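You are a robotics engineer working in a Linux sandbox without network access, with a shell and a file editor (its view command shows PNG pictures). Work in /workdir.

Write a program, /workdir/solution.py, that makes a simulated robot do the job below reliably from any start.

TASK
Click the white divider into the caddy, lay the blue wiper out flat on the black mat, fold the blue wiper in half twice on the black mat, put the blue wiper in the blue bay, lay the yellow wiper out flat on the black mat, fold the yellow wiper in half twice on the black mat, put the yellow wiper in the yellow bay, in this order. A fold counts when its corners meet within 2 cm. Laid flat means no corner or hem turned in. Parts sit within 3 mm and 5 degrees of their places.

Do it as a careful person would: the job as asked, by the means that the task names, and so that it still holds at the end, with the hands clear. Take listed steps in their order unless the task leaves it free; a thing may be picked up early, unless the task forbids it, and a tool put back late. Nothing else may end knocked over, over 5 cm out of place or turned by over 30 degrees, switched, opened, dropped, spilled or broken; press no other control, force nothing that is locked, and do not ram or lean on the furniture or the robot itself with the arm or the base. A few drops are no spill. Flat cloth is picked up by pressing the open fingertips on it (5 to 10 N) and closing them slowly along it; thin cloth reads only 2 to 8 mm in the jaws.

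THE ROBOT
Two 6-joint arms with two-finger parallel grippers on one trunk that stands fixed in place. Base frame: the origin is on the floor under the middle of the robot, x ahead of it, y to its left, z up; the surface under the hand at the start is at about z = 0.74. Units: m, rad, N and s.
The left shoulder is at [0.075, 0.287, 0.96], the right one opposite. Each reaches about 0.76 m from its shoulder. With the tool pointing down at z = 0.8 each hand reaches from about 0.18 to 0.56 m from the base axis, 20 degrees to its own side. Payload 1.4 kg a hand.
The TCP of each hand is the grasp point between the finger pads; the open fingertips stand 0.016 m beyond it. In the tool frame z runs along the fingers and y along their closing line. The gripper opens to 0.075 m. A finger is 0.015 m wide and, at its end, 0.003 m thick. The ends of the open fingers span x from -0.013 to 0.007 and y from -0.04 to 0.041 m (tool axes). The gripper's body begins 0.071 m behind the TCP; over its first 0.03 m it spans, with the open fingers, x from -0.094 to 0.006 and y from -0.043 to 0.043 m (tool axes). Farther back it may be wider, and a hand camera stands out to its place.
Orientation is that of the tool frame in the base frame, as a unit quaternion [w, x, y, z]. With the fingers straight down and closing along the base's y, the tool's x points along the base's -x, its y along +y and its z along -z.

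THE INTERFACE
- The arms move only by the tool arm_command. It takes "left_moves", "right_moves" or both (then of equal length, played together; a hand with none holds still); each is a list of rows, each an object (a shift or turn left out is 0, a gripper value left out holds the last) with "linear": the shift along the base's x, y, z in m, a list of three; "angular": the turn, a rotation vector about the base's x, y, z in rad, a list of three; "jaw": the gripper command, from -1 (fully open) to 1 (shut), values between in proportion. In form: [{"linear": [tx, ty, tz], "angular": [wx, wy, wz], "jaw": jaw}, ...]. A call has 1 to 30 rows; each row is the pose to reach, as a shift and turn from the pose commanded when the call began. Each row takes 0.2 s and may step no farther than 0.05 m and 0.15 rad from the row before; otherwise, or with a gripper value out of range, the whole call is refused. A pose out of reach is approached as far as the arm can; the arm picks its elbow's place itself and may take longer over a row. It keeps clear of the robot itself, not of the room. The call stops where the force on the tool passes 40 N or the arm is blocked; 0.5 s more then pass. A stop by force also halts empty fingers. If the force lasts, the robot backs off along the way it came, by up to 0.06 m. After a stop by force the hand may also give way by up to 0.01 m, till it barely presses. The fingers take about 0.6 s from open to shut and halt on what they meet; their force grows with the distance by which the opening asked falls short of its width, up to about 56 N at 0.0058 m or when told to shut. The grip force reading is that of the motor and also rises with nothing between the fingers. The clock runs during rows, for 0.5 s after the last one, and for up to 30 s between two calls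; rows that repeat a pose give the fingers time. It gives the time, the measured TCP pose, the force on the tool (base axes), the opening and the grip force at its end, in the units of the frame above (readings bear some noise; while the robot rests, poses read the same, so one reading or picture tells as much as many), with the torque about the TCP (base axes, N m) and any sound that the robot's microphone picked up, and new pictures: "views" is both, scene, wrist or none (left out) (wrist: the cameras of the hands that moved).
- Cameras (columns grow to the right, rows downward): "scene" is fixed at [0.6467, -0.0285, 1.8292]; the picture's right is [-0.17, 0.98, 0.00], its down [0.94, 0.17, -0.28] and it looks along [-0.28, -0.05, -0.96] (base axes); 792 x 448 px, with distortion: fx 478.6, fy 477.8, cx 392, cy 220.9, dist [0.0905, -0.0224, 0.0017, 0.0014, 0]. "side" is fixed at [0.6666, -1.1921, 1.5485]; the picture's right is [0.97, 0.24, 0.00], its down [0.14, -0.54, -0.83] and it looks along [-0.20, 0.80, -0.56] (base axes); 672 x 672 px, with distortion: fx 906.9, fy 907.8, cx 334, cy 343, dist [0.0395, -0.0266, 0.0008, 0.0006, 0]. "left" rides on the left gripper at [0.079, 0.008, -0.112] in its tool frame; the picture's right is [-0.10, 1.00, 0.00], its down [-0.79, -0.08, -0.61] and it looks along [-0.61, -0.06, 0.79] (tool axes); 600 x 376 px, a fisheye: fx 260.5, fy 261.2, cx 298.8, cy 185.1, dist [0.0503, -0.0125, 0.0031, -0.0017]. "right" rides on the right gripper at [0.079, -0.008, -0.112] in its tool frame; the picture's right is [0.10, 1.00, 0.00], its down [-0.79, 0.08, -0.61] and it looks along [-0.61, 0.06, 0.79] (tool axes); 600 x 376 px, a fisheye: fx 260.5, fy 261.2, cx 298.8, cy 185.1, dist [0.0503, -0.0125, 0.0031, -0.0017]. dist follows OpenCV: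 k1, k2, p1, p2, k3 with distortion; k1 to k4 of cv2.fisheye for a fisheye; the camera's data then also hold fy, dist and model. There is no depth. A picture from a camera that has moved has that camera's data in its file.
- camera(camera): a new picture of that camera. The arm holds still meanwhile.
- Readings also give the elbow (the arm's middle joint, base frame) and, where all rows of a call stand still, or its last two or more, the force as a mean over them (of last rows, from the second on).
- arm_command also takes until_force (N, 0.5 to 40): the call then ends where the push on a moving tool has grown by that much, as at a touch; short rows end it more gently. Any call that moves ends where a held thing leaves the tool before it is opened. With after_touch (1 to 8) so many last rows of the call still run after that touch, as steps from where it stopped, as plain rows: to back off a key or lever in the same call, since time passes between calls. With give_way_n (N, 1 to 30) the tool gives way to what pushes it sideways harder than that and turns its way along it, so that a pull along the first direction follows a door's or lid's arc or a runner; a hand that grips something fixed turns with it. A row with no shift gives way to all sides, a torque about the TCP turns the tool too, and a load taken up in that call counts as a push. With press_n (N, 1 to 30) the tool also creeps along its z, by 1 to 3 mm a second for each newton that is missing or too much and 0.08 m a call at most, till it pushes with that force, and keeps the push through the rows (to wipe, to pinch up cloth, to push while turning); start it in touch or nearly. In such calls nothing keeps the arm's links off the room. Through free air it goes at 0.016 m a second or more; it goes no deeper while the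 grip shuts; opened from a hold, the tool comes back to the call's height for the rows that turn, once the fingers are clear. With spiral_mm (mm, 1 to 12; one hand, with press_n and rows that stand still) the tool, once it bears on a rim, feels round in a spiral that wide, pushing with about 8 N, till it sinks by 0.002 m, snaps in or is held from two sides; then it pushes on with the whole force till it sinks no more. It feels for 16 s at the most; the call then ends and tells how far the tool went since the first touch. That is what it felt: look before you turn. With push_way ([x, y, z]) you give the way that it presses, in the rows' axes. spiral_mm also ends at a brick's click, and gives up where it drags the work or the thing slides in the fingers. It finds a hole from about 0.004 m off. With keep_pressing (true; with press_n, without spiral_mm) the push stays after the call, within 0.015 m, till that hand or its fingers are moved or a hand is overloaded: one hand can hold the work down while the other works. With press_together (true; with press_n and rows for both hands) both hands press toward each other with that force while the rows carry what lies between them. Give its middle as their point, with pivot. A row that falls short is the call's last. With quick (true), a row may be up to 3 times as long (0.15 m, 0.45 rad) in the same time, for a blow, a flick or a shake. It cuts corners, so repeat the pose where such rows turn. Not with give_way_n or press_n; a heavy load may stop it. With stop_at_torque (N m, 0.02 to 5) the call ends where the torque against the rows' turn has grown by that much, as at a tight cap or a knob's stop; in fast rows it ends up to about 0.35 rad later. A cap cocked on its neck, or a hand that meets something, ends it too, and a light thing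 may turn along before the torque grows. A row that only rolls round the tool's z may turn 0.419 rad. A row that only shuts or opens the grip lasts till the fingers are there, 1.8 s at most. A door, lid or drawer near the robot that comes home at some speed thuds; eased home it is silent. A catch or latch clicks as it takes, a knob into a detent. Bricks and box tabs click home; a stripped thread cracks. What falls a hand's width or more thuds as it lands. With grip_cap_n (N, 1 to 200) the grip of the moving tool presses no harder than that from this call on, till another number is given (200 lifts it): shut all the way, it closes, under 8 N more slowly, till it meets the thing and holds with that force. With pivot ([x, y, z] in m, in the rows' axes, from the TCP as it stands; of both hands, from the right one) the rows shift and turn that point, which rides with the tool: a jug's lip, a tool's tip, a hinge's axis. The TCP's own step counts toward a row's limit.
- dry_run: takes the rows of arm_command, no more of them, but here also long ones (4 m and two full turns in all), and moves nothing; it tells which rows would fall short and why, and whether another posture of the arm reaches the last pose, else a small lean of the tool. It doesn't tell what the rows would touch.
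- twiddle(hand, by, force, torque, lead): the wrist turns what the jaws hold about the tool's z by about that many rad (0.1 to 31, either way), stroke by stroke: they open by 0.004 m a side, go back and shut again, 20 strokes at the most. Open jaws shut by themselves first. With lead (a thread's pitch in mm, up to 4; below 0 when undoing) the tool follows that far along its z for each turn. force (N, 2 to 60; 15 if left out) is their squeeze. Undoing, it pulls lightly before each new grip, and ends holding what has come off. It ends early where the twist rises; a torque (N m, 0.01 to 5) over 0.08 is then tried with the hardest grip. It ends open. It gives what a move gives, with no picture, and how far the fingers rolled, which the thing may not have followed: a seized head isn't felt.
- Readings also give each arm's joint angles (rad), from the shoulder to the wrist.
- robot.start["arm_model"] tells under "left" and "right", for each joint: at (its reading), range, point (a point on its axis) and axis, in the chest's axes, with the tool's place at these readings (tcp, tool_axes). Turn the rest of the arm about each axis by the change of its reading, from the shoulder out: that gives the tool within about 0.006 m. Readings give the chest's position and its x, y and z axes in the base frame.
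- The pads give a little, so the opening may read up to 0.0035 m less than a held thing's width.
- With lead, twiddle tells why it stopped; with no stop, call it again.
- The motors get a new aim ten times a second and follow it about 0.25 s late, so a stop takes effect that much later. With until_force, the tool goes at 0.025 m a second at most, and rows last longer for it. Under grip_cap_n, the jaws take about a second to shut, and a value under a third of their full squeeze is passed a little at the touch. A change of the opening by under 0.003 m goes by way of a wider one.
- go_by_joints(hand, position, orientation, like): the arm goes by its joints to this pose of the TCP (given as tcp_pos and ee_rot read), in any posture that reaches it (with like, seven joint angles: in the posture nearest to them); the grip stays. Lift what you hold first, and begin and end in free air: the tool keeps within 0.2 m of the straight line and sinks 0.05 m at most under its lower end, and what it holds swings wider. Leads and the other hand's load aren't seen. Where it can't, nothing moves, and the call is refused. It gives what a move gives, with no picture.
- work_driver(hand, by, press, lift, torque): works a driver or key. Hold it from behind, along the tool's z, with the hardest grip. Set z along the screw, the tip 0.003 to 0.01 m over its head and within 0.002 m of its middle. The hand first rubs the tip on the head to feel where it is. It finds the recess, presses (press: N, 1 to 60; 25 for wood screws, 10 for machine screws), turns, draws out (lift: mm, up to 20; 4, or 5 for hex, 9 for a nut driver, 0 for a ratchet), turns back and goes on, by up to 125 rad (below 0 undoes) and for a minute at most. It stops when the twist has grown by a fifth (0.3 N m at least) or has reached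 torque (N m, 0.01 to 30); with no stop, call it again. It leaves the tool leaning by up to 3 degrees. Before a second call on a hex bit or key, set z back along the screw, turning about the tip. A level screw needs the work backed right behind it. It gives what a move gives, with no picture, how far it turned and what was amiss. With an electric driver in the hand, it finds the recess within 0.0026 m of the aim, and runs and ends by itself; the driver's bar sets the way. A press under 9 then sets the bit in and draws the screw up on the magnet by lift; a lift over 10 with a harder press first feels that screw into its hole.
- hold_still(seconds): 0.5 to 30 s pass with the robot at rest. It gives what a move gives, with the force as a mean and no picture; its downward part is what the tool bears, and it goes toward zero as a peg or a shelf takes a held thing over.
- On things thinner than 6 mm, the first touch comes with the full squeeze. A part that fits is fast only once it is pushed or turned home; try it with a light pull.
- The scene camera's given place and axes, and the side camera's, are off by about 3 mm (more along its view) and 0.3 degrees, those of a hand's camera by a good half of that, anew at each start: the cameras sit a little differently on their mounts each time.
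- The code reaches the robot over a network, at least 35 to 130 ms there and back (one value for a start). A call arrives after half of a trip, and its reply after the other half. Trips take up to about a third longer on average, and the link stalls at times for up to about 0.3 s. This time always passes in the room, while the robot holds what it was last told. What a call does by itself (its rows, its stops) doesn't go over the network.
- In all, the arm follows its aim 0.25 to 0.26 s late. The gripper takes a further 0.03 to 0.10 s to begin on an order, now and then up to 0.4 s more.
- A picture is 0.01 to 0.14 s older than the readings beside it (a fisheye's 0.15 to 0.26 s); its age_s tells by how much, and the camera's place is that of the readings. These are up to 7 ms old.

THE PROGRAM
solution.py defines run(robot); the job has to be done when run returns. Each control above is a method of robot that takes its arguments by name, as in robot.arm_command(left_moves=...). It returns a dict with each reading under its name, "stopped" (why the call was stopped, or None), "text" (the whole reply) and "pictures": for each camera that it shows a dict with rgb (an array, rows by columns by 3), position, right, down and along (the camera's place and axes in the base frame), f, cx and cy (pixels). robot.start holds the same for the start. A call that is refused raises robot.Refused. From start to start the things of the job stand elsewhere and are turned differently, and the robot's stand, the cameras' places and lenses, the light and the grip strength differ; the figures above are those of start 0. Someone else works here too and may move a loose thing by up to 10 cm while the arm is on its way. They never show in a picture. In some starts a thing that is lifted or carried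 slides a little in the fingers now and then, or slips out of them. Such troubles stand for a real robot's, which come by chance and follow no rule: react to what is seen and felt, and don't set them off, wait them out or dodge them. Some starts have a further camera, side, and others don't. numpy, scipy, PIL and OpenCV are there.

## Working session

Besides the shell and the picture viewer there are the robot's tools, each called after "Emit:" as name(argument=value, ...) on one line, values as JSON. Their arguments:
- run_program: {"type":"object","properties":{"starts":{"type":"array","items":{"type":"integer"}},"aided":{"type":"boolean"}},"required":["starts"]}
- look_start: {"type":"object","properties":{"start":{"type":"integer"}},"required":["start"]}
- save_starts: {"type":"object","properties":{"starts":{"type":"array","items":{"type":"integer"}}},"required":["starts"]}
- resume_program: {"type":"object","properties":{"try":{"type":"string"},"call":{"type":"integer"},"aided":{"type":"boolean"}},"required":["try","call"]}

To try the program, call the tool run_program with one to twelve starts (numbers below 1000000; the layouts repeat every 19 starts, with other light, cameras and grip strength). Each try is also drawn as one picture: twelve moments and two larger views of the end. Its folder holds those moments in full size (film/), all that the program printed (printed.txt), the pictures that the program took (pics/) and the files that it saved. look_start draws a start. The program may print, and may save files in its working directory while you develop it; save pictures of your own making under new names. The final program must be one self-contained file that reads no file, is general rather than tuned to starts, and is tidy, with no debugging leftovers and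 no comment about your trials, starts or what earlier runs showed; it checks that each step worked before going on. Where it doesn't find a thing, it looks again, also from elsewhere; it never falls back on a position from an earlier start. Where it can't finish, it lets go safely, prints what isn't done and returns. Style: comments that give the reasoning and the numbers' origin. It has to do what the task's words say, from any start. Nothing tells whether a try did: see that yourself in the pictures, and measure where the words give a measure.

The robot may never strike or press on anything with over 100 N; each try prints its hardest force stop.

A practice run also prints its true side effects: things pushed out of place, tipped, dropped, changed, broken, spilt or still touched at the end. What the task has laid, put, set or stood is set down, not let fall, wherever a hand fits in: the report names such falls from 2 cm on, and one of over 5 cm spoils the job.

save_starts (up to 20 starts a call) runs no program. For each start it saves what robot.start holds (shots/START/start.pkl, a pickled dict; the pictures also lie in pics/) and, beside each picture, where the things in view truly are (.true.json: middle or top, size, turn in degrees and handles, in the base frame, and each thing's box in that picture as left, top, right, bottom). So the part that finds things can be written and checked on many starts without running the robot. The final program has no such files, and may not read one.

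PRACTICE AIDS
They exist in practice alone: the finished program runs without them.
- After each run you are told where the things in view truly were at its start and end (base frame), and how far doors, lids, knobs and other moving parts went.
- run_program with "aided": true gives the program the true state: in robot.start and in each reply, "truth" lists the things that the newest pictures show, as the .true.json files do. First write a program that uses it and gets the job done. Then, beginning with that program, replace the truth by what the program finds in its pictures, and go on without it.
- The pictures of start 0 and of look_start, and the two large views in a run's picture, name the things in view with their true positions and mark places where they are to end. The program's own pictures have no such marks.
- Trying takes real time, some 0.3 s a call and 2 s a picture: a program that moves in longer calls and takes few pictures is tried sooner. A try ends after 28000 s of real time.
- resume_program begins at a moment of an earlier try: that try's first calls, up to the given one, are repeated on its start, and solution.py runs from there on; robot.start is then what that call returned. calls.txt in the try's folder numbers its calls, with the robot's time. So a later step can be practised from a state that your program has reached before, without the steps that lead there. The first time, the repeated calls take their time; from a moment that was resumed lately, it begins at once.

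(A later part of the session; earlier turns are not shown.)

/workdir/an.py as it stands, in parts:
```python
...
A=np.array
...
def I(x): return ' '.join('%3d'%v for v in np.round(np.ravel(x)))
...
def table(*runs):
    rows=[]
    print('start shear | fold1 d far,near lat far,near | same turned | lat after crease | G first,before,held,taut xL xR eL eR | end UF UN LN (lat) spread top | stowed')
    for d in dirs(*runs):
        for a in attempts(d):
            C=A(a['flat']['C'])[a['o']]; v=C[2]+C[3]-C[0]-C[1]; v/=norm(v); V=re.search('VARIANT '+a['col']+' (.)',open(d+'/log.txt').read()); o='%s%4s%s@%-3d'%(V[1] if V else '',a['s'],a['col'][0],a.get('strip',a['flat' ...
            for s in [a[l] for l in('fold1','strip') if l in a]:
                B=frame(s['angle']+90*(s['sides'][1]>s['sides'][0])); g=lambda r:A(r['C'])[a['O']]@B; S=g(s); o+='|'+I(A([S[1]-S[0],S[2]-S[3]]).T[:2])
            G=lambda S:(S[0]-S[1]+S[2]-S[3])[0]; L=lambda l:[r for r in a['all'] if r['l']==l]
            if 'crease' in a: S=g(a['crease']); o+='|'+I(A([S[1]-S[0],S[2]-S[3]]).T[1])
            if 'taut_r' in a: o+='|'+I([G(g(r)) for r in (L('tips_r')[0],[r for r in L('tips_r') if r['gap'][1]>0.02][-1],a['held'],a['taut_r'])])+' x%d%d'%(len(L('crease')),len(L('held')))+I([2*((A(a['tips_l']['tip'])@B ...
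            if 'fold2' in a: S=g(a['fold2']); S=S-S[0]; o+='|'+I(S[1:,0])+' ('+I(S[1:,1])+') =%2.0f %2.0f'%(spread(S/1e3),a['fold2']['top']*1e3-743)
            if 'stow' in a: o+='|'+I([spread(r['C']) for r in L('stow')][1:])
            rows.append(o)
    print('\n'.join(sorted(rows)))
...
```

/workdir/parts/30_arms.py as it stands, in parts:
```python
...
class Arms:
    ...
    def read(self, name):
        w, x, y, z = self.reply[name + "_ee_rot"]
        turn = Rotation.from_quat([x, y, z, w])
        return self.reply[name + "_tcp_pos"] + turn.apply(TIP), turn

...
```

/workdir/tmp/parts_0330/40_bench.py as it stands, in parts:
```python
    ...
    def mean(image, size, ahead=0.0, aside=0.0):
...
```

```bash
cd /workdir && cat parts/70_handling.py parts/75_flat.py; cat build.py tmp/ed.py res
```

```text
# ----------------------------------------------------------------------------------------------
# Handling cloth with the fingertips.
# ----------------------------------------------------------------------------------------------

PINCH = 0.04  # the least opening that gathers a ridge tall enough to hold
MARGIN = 0.016  # nearer to a hem, a closing finger slides off it
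HOVER = 0.07  # from here a hand's camera sees both the cloth and enough landmarks
BITE = 0.028  # of a hem, this much makes a loop that holds, yet springs flat when let go
RELEASE = 0.028  # let go this high, a held hem has room to uncurl; the rest lies already
BETWEEN_HANDS = np.array([0.435, -0.03, MAT_Z])  # here they can face each other clear of the trunk


class Scoop:
    """A grip on an edge: one finger pins the cloth, the other sweeps the edge up against it."""

    def __init__(self, pin, out, yaw, tilt, bite=BITE):
        self.pin, self.out, self.yaw, self.tilt = pin, out, yaw, tilt
        self.gap = bite + 0.012
        self.shut = pin, tool(yaw, tilt)

    def pose(self, misses):
        """Rolled by 2 degrees, the sweeping finger stands a ply lower than the other. A miss
        mostly means that the other stood on several plies, seldom that it did not pin."""
        return (self.pin + toward(self.out) * self.gap / 2,
                lean(self.shut[1], self.out, (2, 8, 5, 0.5)[misses % 4]))


class Handling:
    """The moves from which a wiper's steps are made."""

    PLIES = 1

    def __init__(self, work, colour):
        self.work, self.arms, self.bench, self.colour = work, work.arms, work.bench, colour
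        self.hand = work.arms.hand
        self.outline = self.other = self.doubted = None
        self.missed = []  # where scoops have come up empty

    def see(self):
        for cam in self.work.viewpoints("left"):
            self.outline = Outline.find(cam, self.bench, self.colour)
            self.other = Outline.find(cam, self.bench, "yellow") if self.colour == "blue" else None
            if self.outline:
                return self.outline
        raise Trouble("it is nowhere to be seen")

    def on_mat(self, wish, length, width):
        """The place nearest to wish for a piece this size: on the mat, clear of the other wiper."""
        places = TopView.grid(wish - 0.25, wish + 0.25, MAT_Z, 0.005).reshape(-1, 3)
        corners = places[:, None] + rectangle(np.zeros(3), length, width, 0)
        lack = np.maximum(0.02 - depth_inside(self.bench.mat_outline, corners).min(1), 0)
        if self.other:
            clear = np.abs(self.other.points[::4, :2] - places[:, None, :2]) - (length / 2, width / 2)
            lack += 0.5 * np.maximum(0.04 - clear.max(-1).min(-1), 0)
        return places[np.argmin(norm(places - wish, axis=1) + 6 * lack)]

    def lies_on_mat(self, quad):
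        return depth_inside(self.bench.mat_outline, quad.corners).min() > 0.002

    def surface(self, point):
        return at(point, self.bench.ground(point) + PLY * (self.PLIES - 0.5))

    def still_there(self, cam, point):
        """Whether a hand's camera shows the cloth round a point as the outline has it."""
        view = TopView(cam, point - 0.04, point + 0.04, self.outline.view.z, 0.001)
        expected = sample(self.outline.mask.astype(np.float32), self.outline.view.cell(view.points))
        _, found = hue(view, self.colour)  # in the hand's shadow it falls to a third
        missing, extra = (morph(wrong & view.seen, cv2.MORPH_OPEN, 3).sum() / (view.seen.sum() + 1)
                          for wrong in ((found < 0.2) & (expected > 0.5),
                                        (found > 0.6) & (expected < 0.5)))
        print("TEST still", round(missing, 2), round(extra, 2))
        # Seen aslant, a heap also covers ground behind it. If the next overview shows the wiper
        # where it was, the alarm is not believed again.
        unmoved = self.doubted is not None and norm(self.doubted - self.outline.middle) < 0.004
        if unmoved or (missing < 0.1 and extra < 0.2):
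            return True
        self.doubted = self.outline.middle
        return False

    def touch(self, poses, gap, force, marks=None):
        """Set the open fingertips on the cloth and press.

        Where marks gives a hand a corner and its heading, the hand keeps its distance from that
        corner as its own camera shows it, which is three times as sharp as the scene camera.
        """
        arms, poses = self.arms, dict(poses)
        over = {name: self.hand[name].leaning(tip + HOVER * UP, turn)
                for name, (tip, turn) in poses.items()}
        need(arms.travel(over, gap=gap, views="wrist"), "a hand could not get there")
        for name, (tip, turn) in poses.items():
            cam = arms.look(name)
            need(self.outline is None or self.still_there(cam, tip), "it has been moved")
            if marks and name in marks:
                offs = [at(corner_in(cam, self.colour, corner, out) - corner, 0)
                        for corner, out in listed(marks[name])]
                DEBUG("mark", self, cam, name, listed(marks[name]), offs)
                poses[name] = tip + np.clip(offs, -0.012, 0.012).mean(0), turn
        down = {name: [self.hand[name].leaning(tip + height * UP, turn) for height in (0.02, 0.008)]
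                for name, (tip, turn) in poses.items()}
        need(arms.move(down, speed=0.06), "a hand was blocked")
        arms.stay(poses, [None] * 6, press_n=force)

    def pinch(self, poses, marks=None):
        self.touch(poses, PINCH, 7, marks)
        self.arms.stay(poses, [PINCH * 2 / 3, PINCH / 3, 0, 0], press_n=7)
        self.tighten(poses)
        self.check_grip(poses)

    def scoop(self, grips, hold=0.0, force=8, marks=None):
        arms, rows = self.arms, {}
        self.touch({name: grip.pose(sum(norm(pin - grip.pin) < 0.04 for pin in self.missed)) for name, grip in grips.items()},
                   {name: grip.gap for name, grip in grips.items()}, force, marks)
        DEBUG("pressed", self, grips)
        for name, grip in grips.items():
            tip, turn = arms.commanded[name]
            rows[name] = [(tip - toward(grip.out) * 0.45 * (grip.gap - gap), turn, gap)
                          for gap in (*np.linspace(grip.gap, hold, 6)[1:], hold)]
        arms.play(rows, press_n=force)
        if not hold:
            self.tighten(grips)
        DEBUG("scooped", self, grips)
        self.missed += [grip.pin for name, grip in grips.items() if not self.holds(name)]
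        self.check_grip(grips)

    def tighten(self, names):
        """Fingers that rub on the mat are slow: give them time to reach their full squeeze."""
        if min(map(self.arms.squeeze, names)) < 25:
            self.arms.stay(names, [0, 0])

    def holds(self, name):
        """Shut on a ridge of cloth the jaws read 2 mm, and under 0.5 mm on nothing."""
        return self.arms.gap(name) > 0.0005

    def check_grip(self, names):
        need(all(map(self.holds, names)), "it is not in the fingers")

    def carry(self, ways, **options):
        need(self.arms.move(ways, **options), "a hand could not go on")
        self.check_grip(ways)

    def let_go(self, names, gap=0.05):
        self.arms.stay(names, [gap / 2, gap, gap])
        self.arms.rise(names, 0.05)

    def put_down(self):
        """Lower whatever a hand still holds to the bench, and free the hands."""
        arms = self.arms
        poses = {name: arms.where(name) for name in HANDS}
        busy = [name for name in HANDS if norm(poses[name][0] - PARKED[name][0]) > 0.05]
        holding = [name for name in busy if arms.gap(name) < 0.02
                   and poses[name][0][2] > TABLE_Z + 0.03]
        if holding:
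            shift = self.bench.mat[0] - 0.07 - np.mean([poses[name][0][0] for name in holding])
            arms.move({name: self.hand[name].leaning(at(poses[name][0] + [shift, 0, 0], MAT_Z + 0.015),
                                                     tool(tool_angles(poses[name][1])[0], 15))
                       for name in holding}, speed=0.1)
        if busy:
            arms.stay(busy, [0.02, 0.05, 0.05])
            arms.rise(busy, HOVER)

    def trail(self, name, drop):
        """Lift what one hand holds till it hangs free, and lay it out toward that hand's side."""
        hand, middle = self.hand[name], self.on_mat(BETWEEN_HANDS, WIPER_SIDE, WIPER_SIDE)

        def path(*stations):
            places = [middle + [0, aside * SIDE[name], height] for aside, height in stations]
            return {name: [hand.pose(place, hand.bearing(place), 10) for place in places]}

        self.arms.rise([name], 0.06)
        self.carry(path((-0.03, 0.2), (-0.1, drop + 0.02)), rest=5)
        DEBUG("shaken", self)
        self.carry(path((-0.08, drop - 0.08), (0.13, 0.04), (0.16, RELEASE)), speed=0.1)
        self.let_go([name])

    def slide(self, ways, gap=0.005, marks=None):
        """Press lightly and push the cloth along: it clings to the pads more than to the mat."""
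        self.touch({name: way[0] for name, way in ways.items()}, gap, 5 if marks else 3, marks)
        sunk = {name: (self.arms.where(name)[0] - way[0][0]) * UP for name, way in ways.items()}
        self.arms.move({name: [(tip + sunk[name], turn) for tip, turn in way[1:]]
                        for name, way in ways.items()}, speed=0.05, press_n=3, rest=1)
        self.arms.rise(ways, HOVER)

    def along(self, name, path):
        """Poses for sliding along a path, with the hand as it points from its shoulder."""
        yaw = self.hand[name].bearing(np.mean(path, 0))
        return [self.hand[name].pose(self.surface(place), yaw, 10) for place in path]

    def turn(self, middle, goal, spots, angle):
        """Slide the whole wiper round by angle and its middle to goal, with a hand on each spot.

        Spread fingers pass the turn on best. But side by side the wrists need 15 cm, so on
        spots closer than that they lean apart, and then only shut fingers both touch.
        """
        angle, ways = angle + np.clip(angle, -3, 3), {}  # the cloth stays 3 degrees behind
        close = norm(spots[0] - spots[1]) < 0.15
        for name, spot in zip(HANDS, spots):
            hand, shares = self.hand[name], np.linspace(0, 1, 7)
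            path = [self.surface(mix(middle, goal, share) + spun(spot - middle, share * angle))
                    for share in shares]
            yaw, roll = (0, 12 * SIDE[name]) if close else (hand.bearing(np.mean(path, 0)), 0)
            ways[name] = [hand.leaning(place, tool(yaw + (share - 0.5) * angle, 10, roll))
                          for place, share in zip(path, shares)]
        self.slide(ways, 0.005 if close else 0.03)


class LayFlat(Handling):
    """Hang the wiper from the two ends of a hem, draw it out over the mat, and smooth it."""

    HEMS = ([2, 1], [3, 0])  # the far and the near one, by the left and right hand's corners
    DIAGONALS = ([2, 0], [3, 1])

    def __init__(self, work, colour):
        super().__init__(work, colour)
        self.place = None
        self.best_share = 0
        self.tried = []  # outward headings of the hems that have been hung to no avail
        self.curled, self.unrolled = None, False  # the corners that are to be ironed next
        self.passes = self.squarings = 0

    def run(self):
        for _ in range(P["rounds"]):
            quad = Quad(self.see())
            self.place = self.on_mat(BETWEEN_HANDS, WIPER_SIDE + 0.03, WIPER_SIDE + 0.01)
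            print("TEST quad", round(self.outline.share, 3), (quad.sides * 1e3).round(), (quad.bluntness * 1e3).round(), round(quad.waviness * 1e3), round(quad.angle), round(quad.shear * 1e3))
            try:
                if self.outline.share < 0.85 or quad.waviness > 0.025:
                    self.spread()
                elif self.smooth(quad):
                    return
            except Trouble as trouble:
                print(f"Laying the {self.colour} wiper flat: {trouble}; trying again.")
                self.put_down()
        raise Trouble("it does not lie flat")

    def spread(self):
        """Hang it from the likeliest hem, or first tow that hem to where both hands reach it."""
        self.curled, self.unrolled, self.squarings = None, False, 0
        if self.outline.share > self.best_share + 0.08:
            self.best_share, self.tried = self.outline.share, []
        options = []
        for doubt, first, second in self.outline.hems()[:6]:
            held, out = self.hem_grips(first, second), heading(second.tip - first.tip) - 90
            effort = 6 if not held else sum(grip.tilt + 80 - abs(yaw)
                                            for grip, yaw, _ in held.values()) / 70
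            repeats = sum(abs(wrap(out - before)) < 45 for before in self.tried)
            options.append((doubt + effort + 7 * repeats, first, second, held, out))
        for _, first, second, held, out in sorted(options, key=lambda option: option[0]):
            if held:
                turned = self.hang(held) - out
            elif norm(self.outline.middle - self.place) < 0.1 and abs(wrap(out, 180)) > 30:
                turned = self.swivel(-wrap(out, 180))
            else:
                turned = self.tow(first, second)
            if turned is not None:
                self.tried = [before + turned for before in self.tried + [out] * bool(held)]
                break
        else:
            self.fetch()
        self.missed.clear()

    def fetch(self):
        """With no corner to be had, lift it by any fold and trail it across the mat."""
        outline = self.outline
        name = min(HANDS, key=lambda name: norm(self.hand[name].base - outline.middle))
        hand, inner = self.hand[name], outline.view.points[outline.depth > 0.5 * min(outline.depth.max(), 0.05)]
        spot = self.surface(inner[norm(inner - mix(self.place, hand.base, 0.3), axis=1).argmin()])
        print("TEST fetch", name, spot)
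        self.pinch({name: hand.pose(spot, hand.bearing(spot), 10)})
        self.trail(name, 0.3)

    def smooth(self, quad):
        """Whether the opened wiper lies flat and square. If not, it gets the stroke it needs.

        A corner that has been gripped tends to roll under. Stroked outward it would roll on, so
        the cloth is first drawn away from it, which unrolls it, and only then is it pressed flat.
        """
        blunt = quad.bluntness.max() > min(quad.bluntness.min() + 0.012, 0.025) + 0.003 * self.passes
        slack = max(WIPER_SIDE - quad.sides.min(), quad.waviness - 0.003) > 0.009 + 0.002 * self.passes
        if self.passes and self.unrolled and not slack:
            self.curled, self.unrolled = None, False
        if not self.curled and (blunt or slack or not self.lies_on_mat(quad)):
            self.passes += 1
            worst = np.argmax(quad.bluntness if blunt else norm(quad.corners - self.place, axis=1))
            self.curled = self.HEMS[worst in (0, 3)]
        if self.passes > 4:
            self.spread()
        elif self.curled:
            drawn = self.HEMS[1 - self.HEMS.index(self.curled)]
            away = unit(quad.middle - quad.corners[self.curled].mean(0))
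            if self.unrolled:
                square = rectangle(quad.middle, WIPER_SIDE, WIPER_SIDE, quad.angle)
                shift = (quad.corners - square)[drawn].mean(0) - 0.006 * away
                self.stroke(quad, self.curled, square + shift)
                self.curled = None
            else:
                short = 0.035 - (self.place - quad.middle) @ away
                self.stroke(quad, drawn, rectangle(self.place + max(short, 0.01) * away,
                                                   WIPER_SIDE + 0.005, WIPER_SIDE + 0.005, 0))
            self.unrolled = not self.unrolled
        elif abs(quad.shear - P["shear"]) > 0.007 and self.squarings < 3:
            # The weave shears easily and stays so: stretch the shorter diagonal.
            self.squarings += 1
            stretch = 1 + abs(quad.shear - P["shear"]) / 2 / WIPER_SIDE
            self.stroke(quad, self.DIAGONALS[int(quad.shear > P["shear"])], mix(quad.middle, quad.corners, stretch))
        else:
            return True
        return False

    def stroke(self, quad, pair, goals):
        """Slide two corners to their goals, pressing so near the tips that these are ironed."""
        paths, marks = {}, {}
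        for name, i in zip(HANDS, pair):
            spot, shift = quad.corners[i] - 0.024 * toward(quad.outs[i]), at(goals[i] - quad.corners[i], 0)
            # Rubbing on the mat, the soft arm stays behind by up to a centimetre.
            paths[name] = self.along(name, [spot, spot + shift + unit(shift) * min(0.003 + norm(shift), 0.01)])
            marks[name] = quad.corners[i], quad.outs[i]
        print("TEST smooth", pair, ((goals - quad.corners)[pair, :2] * 1e3).round().tolist())
        self.slide(paths, marks=marks)

    def corner_grips(self, name, corner, tilts=(10, 20, 30)):
        """The scoops with which a hand can take a corner: over either edge, or over its tip."""
        if sum(norm(pin - corner.tip) < 0.055 for pin in self.missed) >= 3:
            return
        for skew, bite, aside in ((-45, BITE, -P["off"]), (0, P["tipbite"], 0), (45, BITE, P["off"])):
            out = corner.inward + 180 + skew
            pin = self.surface(corner.tip - toward(out) * bite + toward(out + 90) * aside)
            if self.bench.ground(pin + toward(out) * (bite + 0.02)) < self.bench.ground(pin):
                continue  # the sweeping finger would catch on the mat's edge
            for yaw, least in itertools.product((wrap(out + 90), wrap(out - 90)), tilts):
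                tilt = self.hand[name].least_tilt(pin + toward(out) * 0.033, yaw, least)
                if tilt is not None:
                    yield Scoop(pin, out, yaw, tilt, bite)

    def hem_grips(self, first, second):
        """For each hand (scoop, yaw once spread, distance from its corner along the hem), or None."""
        ends = sorted([(first, first.inward - 45), (second, second.inward + 45)],
                      key=lambda end: -end[0].tip[1])
        if ends[0][0].tip[1] - ends[1][0].tip[1] < 0.1:
            return None
        options = [[(grip, wrap(grip.yaw - hem - 90 * SIDE[name]),
                     (grip.pin - corner.tip) @ toward(hem))
                    for grip in self.corner_grips(name, corner)
                    if -1 < wrap(grip.yaw - hem) * SIDE[name] < 91]
                   for name, (corner, hem) in zip(HANDS, ends)]
        pairs = [pair for pair in itertools.product(*options)
                 if hands_apart(grip.shut for grip, _, _ in pair)]
        # Hands that face each other hold the cloth in its own plane, so it hangs without pleats.
        best = min(pairs, key=lambda pair: sum(grip.tilt - abs(yaw) for grip, yaw, _ in pair),
                   default=None)
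        return best and dict(zip(HANDS, best))

    def hang(self, held):
        grips = {name: grip for name, (grip, _, _) in held.items()}
        left, right = (grips[name].pin for name in HANDS)
        way = toward(0 if np.cross(left - right, self.outline.middle - right)[2] > 0 else 180)
        drop = WIPER_SIDE - 0.02  # what hangs below the fingertips
        end = self.place + way * (drop - WIPER_SIDE / 2 + 0.015)

        def path(*stations):
            return {name: [self.hand[name].leaning(
                end + toward(90 * SIDE[name]) * (WIPER_SIDE / 2 - used) - way * back + UP * height,
                tool(yaw, 10)) for back, height in stations] for name, (_, yaw, used) in held.items()}

        print("TEST hang", [(round(yaw), round(grip.tilt)) for grip, yaw, _ in held.values()])
        self.scoop(grips)
        self.carry({name: self.hand[name].leaning(grip.pin + 0.05 * UP, grip.shut[1])
                    for name, grip in grips.items()}, speed=0.1)
        above = (end - self.outline.middle) @ way
        self.carry(path((above, 0.15), (above, drop + 0.03), (drop + 0.04, drop + 0.012)), speed=0.1,
                   rest=4)
        DEBUG("hung", self)
        self.carry(path((drop - 0.02, drop - 0.016), (0.03, 0.04), (0, RELEASE)), speed=0.08)
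        self.let_go(HANDS)
        self.curled, self.passes = self.HEMS[int(way[0] < 0)], 0
        return heading(way)

    def swivel(self, angle):
        """Turn it where it lies, pressing at the two ends of a line through its middle."""
        outline = self.outline
        inner = outline.view.points[outline.depth > 0.6 * min(outline.depth.max(), 0.04)]
        spots = [inner[norm(inner - outline.middle - side * 0.1 * toward(90 - angle / 2),
                            axis=1).argmin()] for side in (1, -1)]
        print("TEST swivel", round(angle))
        self.turn(outline.middle, self.place, spots, angle)
        return angle

    def tow(self, first, second):
        """Tow it by one corner, so that the hem trails across the mat between the hands.

        Gives the angle by which that has turned it, or None if neither corner is within reach.
        """
        options, middle = [], self.outline.middle
        goals = TopView.grid(self.place - 0.15, self.place + 0.151, MAT_Z, 0.03).reshape(-1, 3)
        for (corner, other), name in itertools.product(((first, second), (second, first)), HANDS):
            # The middle follows like a trailer, whose angle to the course dies away on a tractrix.
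            pull, length = heading(corner.tip - middle), norm(corner.tip - middle) + 0.03
            askew = wrap(heading((goals - corner.tip).T) - pull)
            turns = askew - 2 * np.degrees(np.arctan(np.tan(np.radians(askew / 2)) * np.exp(
                -norm(goals - corner.tip, axis=1) / length)))
            ends = goals - [length * toward(pull + turn) for turn in turns]
            costs = (np.abs(wrap(heading(corner.tip - other.tip) + turns - 90, 180))
                     + 500 * norm(ends - self.place, axis=1) + 2 * np.maximum(np.abs(askew) - 60, 0))
            for grip in self.corner_grips(name, corner, (10,)):
                for i in np.argsort(costs)[:25]:
                    tilt = self.hand[name].least_tilt(goals[i], grip.yaw + turns[i])
                    if tilt is not None:
                        skew = abs(wrap(grip.out - corner.inward - 180))
                        options.append((costs[i] + grip.tilt + (tilt + P["skew"] * skew) / 2, name, grip,
                                        goals[i], turns[i]))
                        break
        if not options:
            return None
        _, name, grip, goal, turn = min(options, key=lambda option: option[0])
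        print("TEST tow", name, round(grip.yaw), round(grip.tilt), goal[:2], round(turn))
        self.scoop({name: grip})
        self.carry({name: [self.hand[name].pose(mix(grip.pin, goal, share ** 2) + 0.02 * UP,
                                                grip.yaw + share * turn)
                           for share in np.linspace(0, 1, 4)]}, speed=0.1)
        self.let_go([name])
        return turn


"""Concatenate the parts into a self-contained solution.py."""
import glob,re,sys
s=''.join(open(f).read() for f in sorted(glob.glob('/workdir/parts/*.py')))
s=''.join(l for l in s.splitlines(True) if not re.match(r'\s*(print\("TEST|DEBUG\()',l))
s=re.sub(r'\n{4,}','\n\n\n',s).rstrip()+'\n'
open('/workdir/solution.py','w').write(s); compile(s,'s','exec'); print(len(s.splitlines()),'lines; long:',sum(len(l)>100 for l in s.splitlines()))
def sub(f,a,b):
    f='/workdir/parts/'+[x for x in __import__('os').listdir('/workdir/parts') if x.startswith(str(f))][0] if isinstance(f,int) else f
    s=open(f).read(); assert s.count(a)==1,(f,a,s.count(a)); open(f,'w').write(s.replace(a,b))
#!/bin/bash
for n in "$@"; do for d in /workdir/runs/$(printf %03d $n)_*; do echo $(basename $d); grep -A3 'Traceback' $d/log.txt | tail -1;  grep '^RES\|^   tip\|Trouble\|Error' $d/log.txt; done; done; date +%T
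```

```bash
cd /workdir && python3 - <<'E'
s=open('an.py').read()
i=s.index("            if 'crease' in a: S=g"); j=s.index("            if 'fold2' in a: S=g('fold2'); S=S-S[0]")
s=s[:i]+"""            if 'ruck' in a and 'taut_r' in a: t=[r for r in L('tips_r') if r['gap'][1]>0.02]; o+='|'+I([G(g(r)) for r in (t[-1],a['ruck'],a['taut_r'])])+' x%d '%len(t)+I([2*((A(a['ruck'][k])@B)[0]-g(a['ruck'])[:,0].mean()) for k in('ltip','tip')])
"""+s[j:]
s=s.replace("lat after crease | G first,before,held,taut xL xR eL eR","G before,ruck,taut xlooks eL eR")
open('an.py','w').write(s)
E
python3 an.py table 240; python3 an.py stages 240 all 'fold2|wall|in|stow|scoop' | head -120
```

```text
04:11:22
start shear | fold1 d far,near lat far,near | same turned | lat after crease | G first,before,held,taut xL xR eL eR | end UF UN LN (lat) spread top | stowed
04:11:22
136b fold2     497 -108   2 |492 -113   1 |482 -105   6 |498 -96   6 
136b stow      497 -108   2 |492 -113   1 |482 -105   6 |498 -96   6 
136b stow      421   2   1 |425  -6   1 |413  -8   6 |409   8   5 
136b scoop_r   418  -5   2 |421 -10   1 |400 -21   7 |399  -6   5 
136b wall      378 -291   3 |379 -290   1 |362 -304   5 |354 -289   5 tip 306 -385  55
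136b in        379 -438   3 |377 -429   4 |357 -455   8 |349 -440   9 tip 305 -560  15
136b stow      379 -437   4 |377 -428   3 |357 -453   8 |349 -439   9 
136y fold2     510 -98  12 |502 -101   9 |486 -101  14 |496 -85  10 
136y stow      510 -98  12 |502 -101   9 |486 -101  14 |496 -85  10 
136y stow      565  21  11 |566  12   8 |565   1  10 |548  14   8 
136y scoop_r   566  20  11 |567  12   8 |561  -3  10 |549  14  10 
136y wall      571 -266  12 |572 -274   9 |567 -295   9 |553 -277  10 tip 505 -382  54
136y in        565 -414  15 |564 -417  11 |565 -451  10 |547 -431  14 tip 503 -559  13
136y stow      565 -414  15 |564 -417  11 |565 -450  10 |547 -431  14 
138b fold2     502 -93   1 |489 -110   1 |488 -109   4 |505 -101   3 
138b stow      502 -93   1 |489 -110   1 |488 -109   4 |505 -101   3 
138b stow      407   7   1 |419 -13   1 |415  -7   6 |416   5   3 
138b scoop_r   407   1   1 |418 -16   1 |414 -13   6 |415  -1   3 
138b wall      360 -163   1 |374 -179   1 |372 -189   3 |365 -164   4 tip 304 -277  55
138b in        361 -314  14 |375 -326   4 |376 -344   6 |363 -314  17 tip 303 -456  14
138b stow      361 -314  14 |375 -326   4 |376 -343   6 |363 -314  17 
138y fold2     500 -42   1 |507 -70   6 |482 -90  26 |504 -84   6 
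138y stow      500 -42   1 |507 -70   6 |482 -90  26 |504 -84   6 
138y stow      532  23   1 |559  16   5 |565 -12  26 |569  10   5 
138y scoop_r   534  17   1 |560  12   5 |566 -24  25 |571  -3   4 
138y wall      564 -168   1 |576 -183   6 |584 -213  23 |587 -202   6 tip 498 -282  51
138y in        566 -326   2 |577 -330   9 |573 -372  31 |580 -355  20 tip 493 -459  11
138y stow      567 -326   2 |577 -330   8 |574 -371  31 |580 -355  20 
139b fold2     500 -32   1 |494 -39   1 |505 -33   9 |507 -36   3 
139b stow      500 -32   1 |494 -39   1 |505 -33   9 |507 -36   3 
139b stow      417  43   1 |421  35   1 |421  47   8 |423  48   2 
139b scoop_r   417  50   1 |421  42   1 |414  52   8 |418  55   2 
139b wall      370 -98   2 |374 -104   2 |361 -99   7 |367 -93   4 tip 309 -194  55
139b in        372 -251   4 |377 -250   3 |353 -253  10 |367 -247   6 tip 308 -367  15
139b stow      373 -250   4 |377 -250   3 |354 -251  10 |368 -246   6 
139y fold2     513 -26   2 |499 -40   7 |499 -53  12 |498 -50   7 
139y stow      513 -26   2 |499 -40   7 |499 -53  12 |498 -50   7 
139y stow      550  71   1 |562  51   6 |574  50  11 |571  49   7 
139y scoop_r   551  69   1 |562  49   7 |572  42  13 |570  44   8 
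139y wall      543 -58   1 |554 -76   8 |571 -98  10 |561 -85   7 tip 498 -192  54
139y in        530 -223  32 |533 -226  26 |572 -255  10 |550 -236  12 tip 496 -367  13
139y stow      530 -223  32 |533 -226  25 |572 -254   9 |550 -235  12 
140b fold2     515 -104   2 |511 -107   2 |486 -92   4 |509 -66  11 
140b stow      515 -104   2 |511 -107   2 |486 -92   4 |509 -66  11 
140b stow      438  13   2 |441   8   2 |419 -12   4 |398  15   9 
140b scoop_r   439  15   2 |441  10   2 |420 -21   4 |402  11   9 
140b wall      429 -164   6 |432 -168   5 |413 -210   4 |389 -172  10 tip 358 -296  55
140b in        426 -326  28 |429 -326  19 |414 -366   6 |384 -331  21 tip 357 -469  15
140b stow      426 -326  28 |429 -326  18 |414 -366   6 |383 -331  20 
140y fold2     514 -104   3 |491 -113   1 |503 -89   7 |514 -69   9 
140y stow      514 -104   3 |491 -113   1 |503 -89   7 |514 -69   9 
140y stow      567  29   2 |573   5   1 |551  20   5 |532  32  10 
140y scoop_r   569  23   4 |575  -1   1 |554  10   7 |535  26  10 
140y wall      622 -198   3 |627 -223   1 |608 -212   7 |590 -193  11 tip 544 -300  51
140y in        619 -345   7 |619 -356   2 |607 -364   9 |587 -343  14 tip 542 -470  13
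140y stow      619 -345   7 |619 -356   2 |607 -362   9 |586 -342  14 
142b fold2     504 -76   1 |503 -91   1 |484 -109   1 |514 -88  13 
142b stow      504 -76   1 |503 -91   1 |484 -109   1 |514 -88  13 
142b stow      401  14   1 |415   4   1 |431 -21   1 |417  17  12 
142b scoop_r   400  13   1 |415   4   2 |426 -28   1 |414  13   9 
142b wall      346 -176   1 |361 -183   2 |376 -211   1 |355 -174  10 tip 301 -300  55
142b in        347 -330  19 |362 -330   4 |372 -360   2 |348 -330  27 tip 300 -477  13
142b stow      347 -330  18 |362 -330   3 |372 -360   2 |348 -330  27 
142y fold2     517 -71   6 |504 -80   3 |495 -107   8 |492 -104   5 
142y stow      517 -71   6 |504 -80   3 |495 -107   8 |492 -104   5 
142y stow      544  31   6 |549  13   3 |578 -10   4 |573 -13   3 
142y scoop_r   548  28   7 |552  10   3 |579 -14   4 |576 -17   2 
142y wall      554 -185   6 |557 -203   3 |582 -226   8 |579 -231   5 tip 489 -306  52
142y in        552 -333   8 |555 -350   5 |579 -374  12 |579 -383   7 tip 489 -480  10
142y stow      552 -333   8 |555 -350   5 |579 -375  12 |579 -383   7 
143b fold2     500 -124   3 |492 -130   3 |478 -115   7 |500 -120   7 
143b stow      500 -124   3 |492 -130   3 |478 -115   7 |500 -120   7 
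143b stow      420   1   2 |424  -7   2 |404 -12   7 |416   4   6 
143b scoop_r   420   1   2 |424  -8   2 |404 -12   7 |416   4   5 
143b wall      384 -301   2 |388 -309   2 |368 -315   8 |380 -298   5 tip 309 -403  55
143b in        382 -448   5 |384 -447   4 |366 -466   8 |378 -446   8 tip 308 -576  14
143b stow      382 -448   5 |382 -448   4 |366 -466   8 |376 -446   7 
143y fold2     514 -126   1 |492 -140   1 |494 -121  12 |490 -121   9 
143y stow      514 -126   1 |492 -140   1 |494 -121  12 |490 -121   9 
143y stow      556  25   1 |570  -4   1 |554   3  11 |550   1   8 
143y scoop_r   560  25   1 |572  -4   1 |558  -7  11 |558  -7   9 
143y wall      582 -291   1 |588 -312   1 |584 -335   8 |580 -333   6 tip 497 -400  53
143y in        580 -441   2 |582 -446   2 |582 -490  13 |580 -488  12 tip 495 -572  16
143y stow      582 -442   2 |582 -446   2 |582 -489  12 |580 -487  11 
144b fold2     501 -83   1 |495 -87   1 |491 -94   6 |508 -88   3 
144b stow      501 -83   1 |495 -87   1 |491 -94   6 |508 -88   3 
144b stow      424  -1   2 |425  -8   1 |428 -11   7 |430   2   3 
144b scoop_r   425  -4   2 |426  -9   1 |426 -16   7 |430  -3   3 
144b wall      384 -144   2 |385 -149   1 |385 -154   6 |386 -142   3 tip 301 -234  56
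144b in        384 -290   7 |383 -290   5 |382 -303  10 |384 -291   9 tip 301 -410  16
144b stow      384 -290   7 |383 -290   5 |382 -302  10 |384 -291   9 
144y fold2     518 -84  13 |499 -99   9 |490 -90  16 |492 -85  13 
144y stow      518 -84  13 |499 -99   9 |490 -90  16 |492 -85  13 
144y stow      558  21  14 |567  -1   8 |557  -6  16 |553  -2  13 
144y scoop_r   559  17  14 |567  -4   9 |555 -11  16 |552  -7  13 
144y wall      566 -129  14 |576 -148   9 |564 -156  12 |562 -154   8 tip 491 -239  51
144y in        570 -279  16 |577 -293   8 |564 -312  16 |563 -312  14 tip 490 -413  13
144y stow      570 -279  16 |577 -293   8 |564 -312  16 |563 -311  13 
145b fold2     510 -95   2 |503 -94   1 |482 -95   6 |504 -75   7 
145b stow      510 -95   2 |503 -94   1 |482 -95   6 |504 -75   7 
145b stow      443   9   2 |443   1   1 |433 -16   5 |422  12   6 
145b scoop_r   443   7   2 |443   0   1 |434 -25   6 |422  10   6 
145b wall      398 -219   2 |400 -226   1 |397 -257   6 |375 -223   7 tip 357 -345  56
145b in        399 -374  21 |402 -374   4 |395 -412   7 |374 -374  16 tip 356 -520  14
145b stow      399 -374  21 |402 -374   4 |396 -411   7 |374 -374  16 
145y fold2     511 -89   3 |510 -99   5 |482 -97  22 |500 -91  12 
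145y stow      511 -89   3 |510 -99   5 |482 -97  22 |500 -91  12 
145y stow      560   7   2 |569   2   4 |559 -14  22 |558   3  11 
145y scoop_r   560   8   2 |569   3   4 |555 -17  21 |555   2  11 
145y wall      583 -222   3 |592 -225   5 |592 -259  19 |582 -236  11 tip 546 -342  56
145y in        585 -374  15 |590 -376  15 |595 -416  20 |585 -392  13 tip 544 -517  14
145y stow      585 -374  14 |590 -376  15 |596 -415  20 |585 -391  13 
146b fold2     507 -92   1 |502 -100   2 |496 -102   3 |510 -94   2 
146b stow      507 -92   1 |502 -100   2 |496 -102   3 |510 -94   2 
146b stow      440   4   1 |447  -4   2 |446  -8   4 |442   6   2 
146b scoop_r   439   4   1 |446  -4   2 |442 -14   6 |441   4   3 
146b wall      416 -284   1 |425 -290   2 |417 -302   7 |418 -282   3 tip 363 -398  54
146b in        422 -436   4 |426 -436   3 |411 -454   7 |420 -434   5 tip 362 -570  14
146b stow      422 -436   4 |426 -436   3 |412 -454   7 |420 -434   5 Traceback (most recent call last):
  File "<stdin>", line 2, in <module>
ValueError: substring not found
Traceback (most recent call last):
  File "/workdir/an.py", line 116, in <module>
    os.system('date +%T'); [globals()[f](*sys.argv[2:]) for f in sys.argv[1].split('+')]
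                            ~~~~~~~~~~~~^^^^^^^^^^^^^^^
  File "/workdir/an.py", line 37, in table
    if 'taut_r' in a: o+='|'+I([G(g(r)) for r in (L('tips_r')[0],[r for r in L('tips_r') if r['gap'][1]>0.02][-1],a['held'],a['taut_r'])])+' x%d%d'%(len(L('crease')),len(L('held')))+I([2*((A(a['tips_l']['tip'])@B)[0]-g(a['tips_l'])[:,0].mean()),norm((g(a['taut_r'])-A(a['taut_r']['tip'])@B)[:,:2],axis=1)@[-.5,-.5,.5,.5]])
                                                                                                                                                                                               ~^^^^^^^^^^
KeyError: 'tips_l'
```

```bash
cd /workdir && python3 - <<'E'
s=open('an.py').read()
i=s.index("            if 'crease' in a: S=g"); j=s.index("            if 'fold2' in a: S=g(a['fold2'])")
s=s[:i]+"""            if 'ruck' in a and 'taut_r' in a: t=[r for r in L('tips_r') if r['gap'][1]>0.02]; o+='|'+I([G(g(r)) for r in (t[-1],a['ruck'],a['taut_r'])])+' x%d '%len(t)+I([2*((A(a['ruck'][k])@B)[0]-g(a['ruck'])[:,0].mean()) for k in('ltip','tip')])
"""+s[j:]
s=s.replace("lat after crease | G first,before,held,taut xL xR eL eR","G before,ruck,taut xlooks eL eR")
open('an.py','w').write(s)
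E
python3 an.py table 240; python3 an.py show 240 all 'fold2' 240
```

```text
04:11:28
start shear | fold1 d far,near lat far,near | same turned | G before,ruck,taut xlooks eL eR | end UF UN LN (lat) spread top | stowed
0 136b@87  -2| -2   1   1  -2| -3   0   2  -1|  3   4  10 x2  19  16|-18 -10  -4 ( -5 -15 -11) =19 28| 22  32
0 138y@224 -5|-10   2   8  -4|-10   1   5  -3| 11  25  30 x2  27  29|-23   7   9 (  1  12  41) =57 26| 54  54
0 140b@73  -6| -6   2  -2  -2| -6   3   0  -1|  8  20  25 x1  21  17|-29 -10  -5 (-18 -40 -38) =42 25| 44  49
0 144b@94  -5| -5  -3   2   2| -5  -3   3   2|  2   4  12 x1  10   9|-18 -12  -5 ( -1   5   7) =18 24| 14  13
0 147y@183 -3| -4   0   0  -3| -3  -1  -1  -2|  3   6  11 x3  17  11|-18 -12  -6 ( -8 -22 -19) =26 24| 27  29
1 139y@167  9|  5   9  -3  -3|  5   8  -2  -2|  2   4  11 x1  11  14|  0   4  21 ( -3   9  19) =32 22| 33  57
1 142y@200  7|  4   6  -1   1|  5   6  -1   1|  0   9  12 x2  10  25|  2  18  33 ( -4  20  24) =42 26| 53  57
1 144y@182  4|  2   8  -2  -1|  3   7  -1  -1|  4   4   8 x2  21  21| -3   3  25 ( -4 -15  -6) =29 27| 27  34
1 145b@61  -4|-11  -9  -1  16|-12 -10  -2  17|  2  19  21 x2  31  23|-26  -5   1 (-15 -18 -21) =30 24| 30  44
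2 136y@181  5|  0   3  -2  -2| -1   4  -3   2|  4   7  13 x2  17  22|-14   2  10 (-13 -17 -16) =24 19| 21  36
2 138b@99  -3| -2  -1   2  -3| -1   0   2  -1|  1   6  15 x1  24  16|-19 -18  -1 ( -3  -4   9) =21 31| 23  34
2 142b@108 -7|-12  -9  -6  -4|-12 -12  -4  -1|  1   7  26 x2  17  11|-34 -11  -7 (-13   0  14) =39 21| 46  46
2 143y@173  7|  3   5  -2  -2|  3   5  -2   0|  2   2  10 x1  22  16|  4  -3  23 ( -1 -19 -11) =27 25| 32  48
2 145y@172 -5| -8  -5   0 -13| -9  -4  -1 -13|  5   3  10 x1  15  15|-19   7  11 ( -1 -10  -1) =36 22| 29  43
2 146b@94  -1| -1   1   1  -3| -1  -1  -1  -2|  1   1   9 x1  12  14|-16 -10  -2 ( -5  -5   3) =17 26| 16  23
3 139b@77  -2|  0   0   1  -2| -1   0   0  -2|  1   1   1 x2  17  12| -1 -13  -6 (  3   1   6) =15 23| 14  24
3 140y@170  5|  3   7  -2  -1|  4   7  -1   1|  3  17  28 x1  13   9|-16 -34  -9 (-16 -36 -34) =50 27| 50  38
3 143b@83  -7| -7   4  12  -3| -7   3  12  -3|  9  17  23 x1  15  17|-21 -10  -2 ( 10  -8  -4) =24 25| 21  24
3 146y@184  0|  0   2   1  -2| -1   1   0  -1|  2   5   3 x1  23  19| -3  19  27 (  1   6  10) =33 23| 31  45
3 147b@97  -4|-11 -11   1  17|-13 -11  -1  18|  0  14  25 x1  26  12|-32 -12  -6 (-14 -22 -20) =36 21| 33  34
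04:11:28
```

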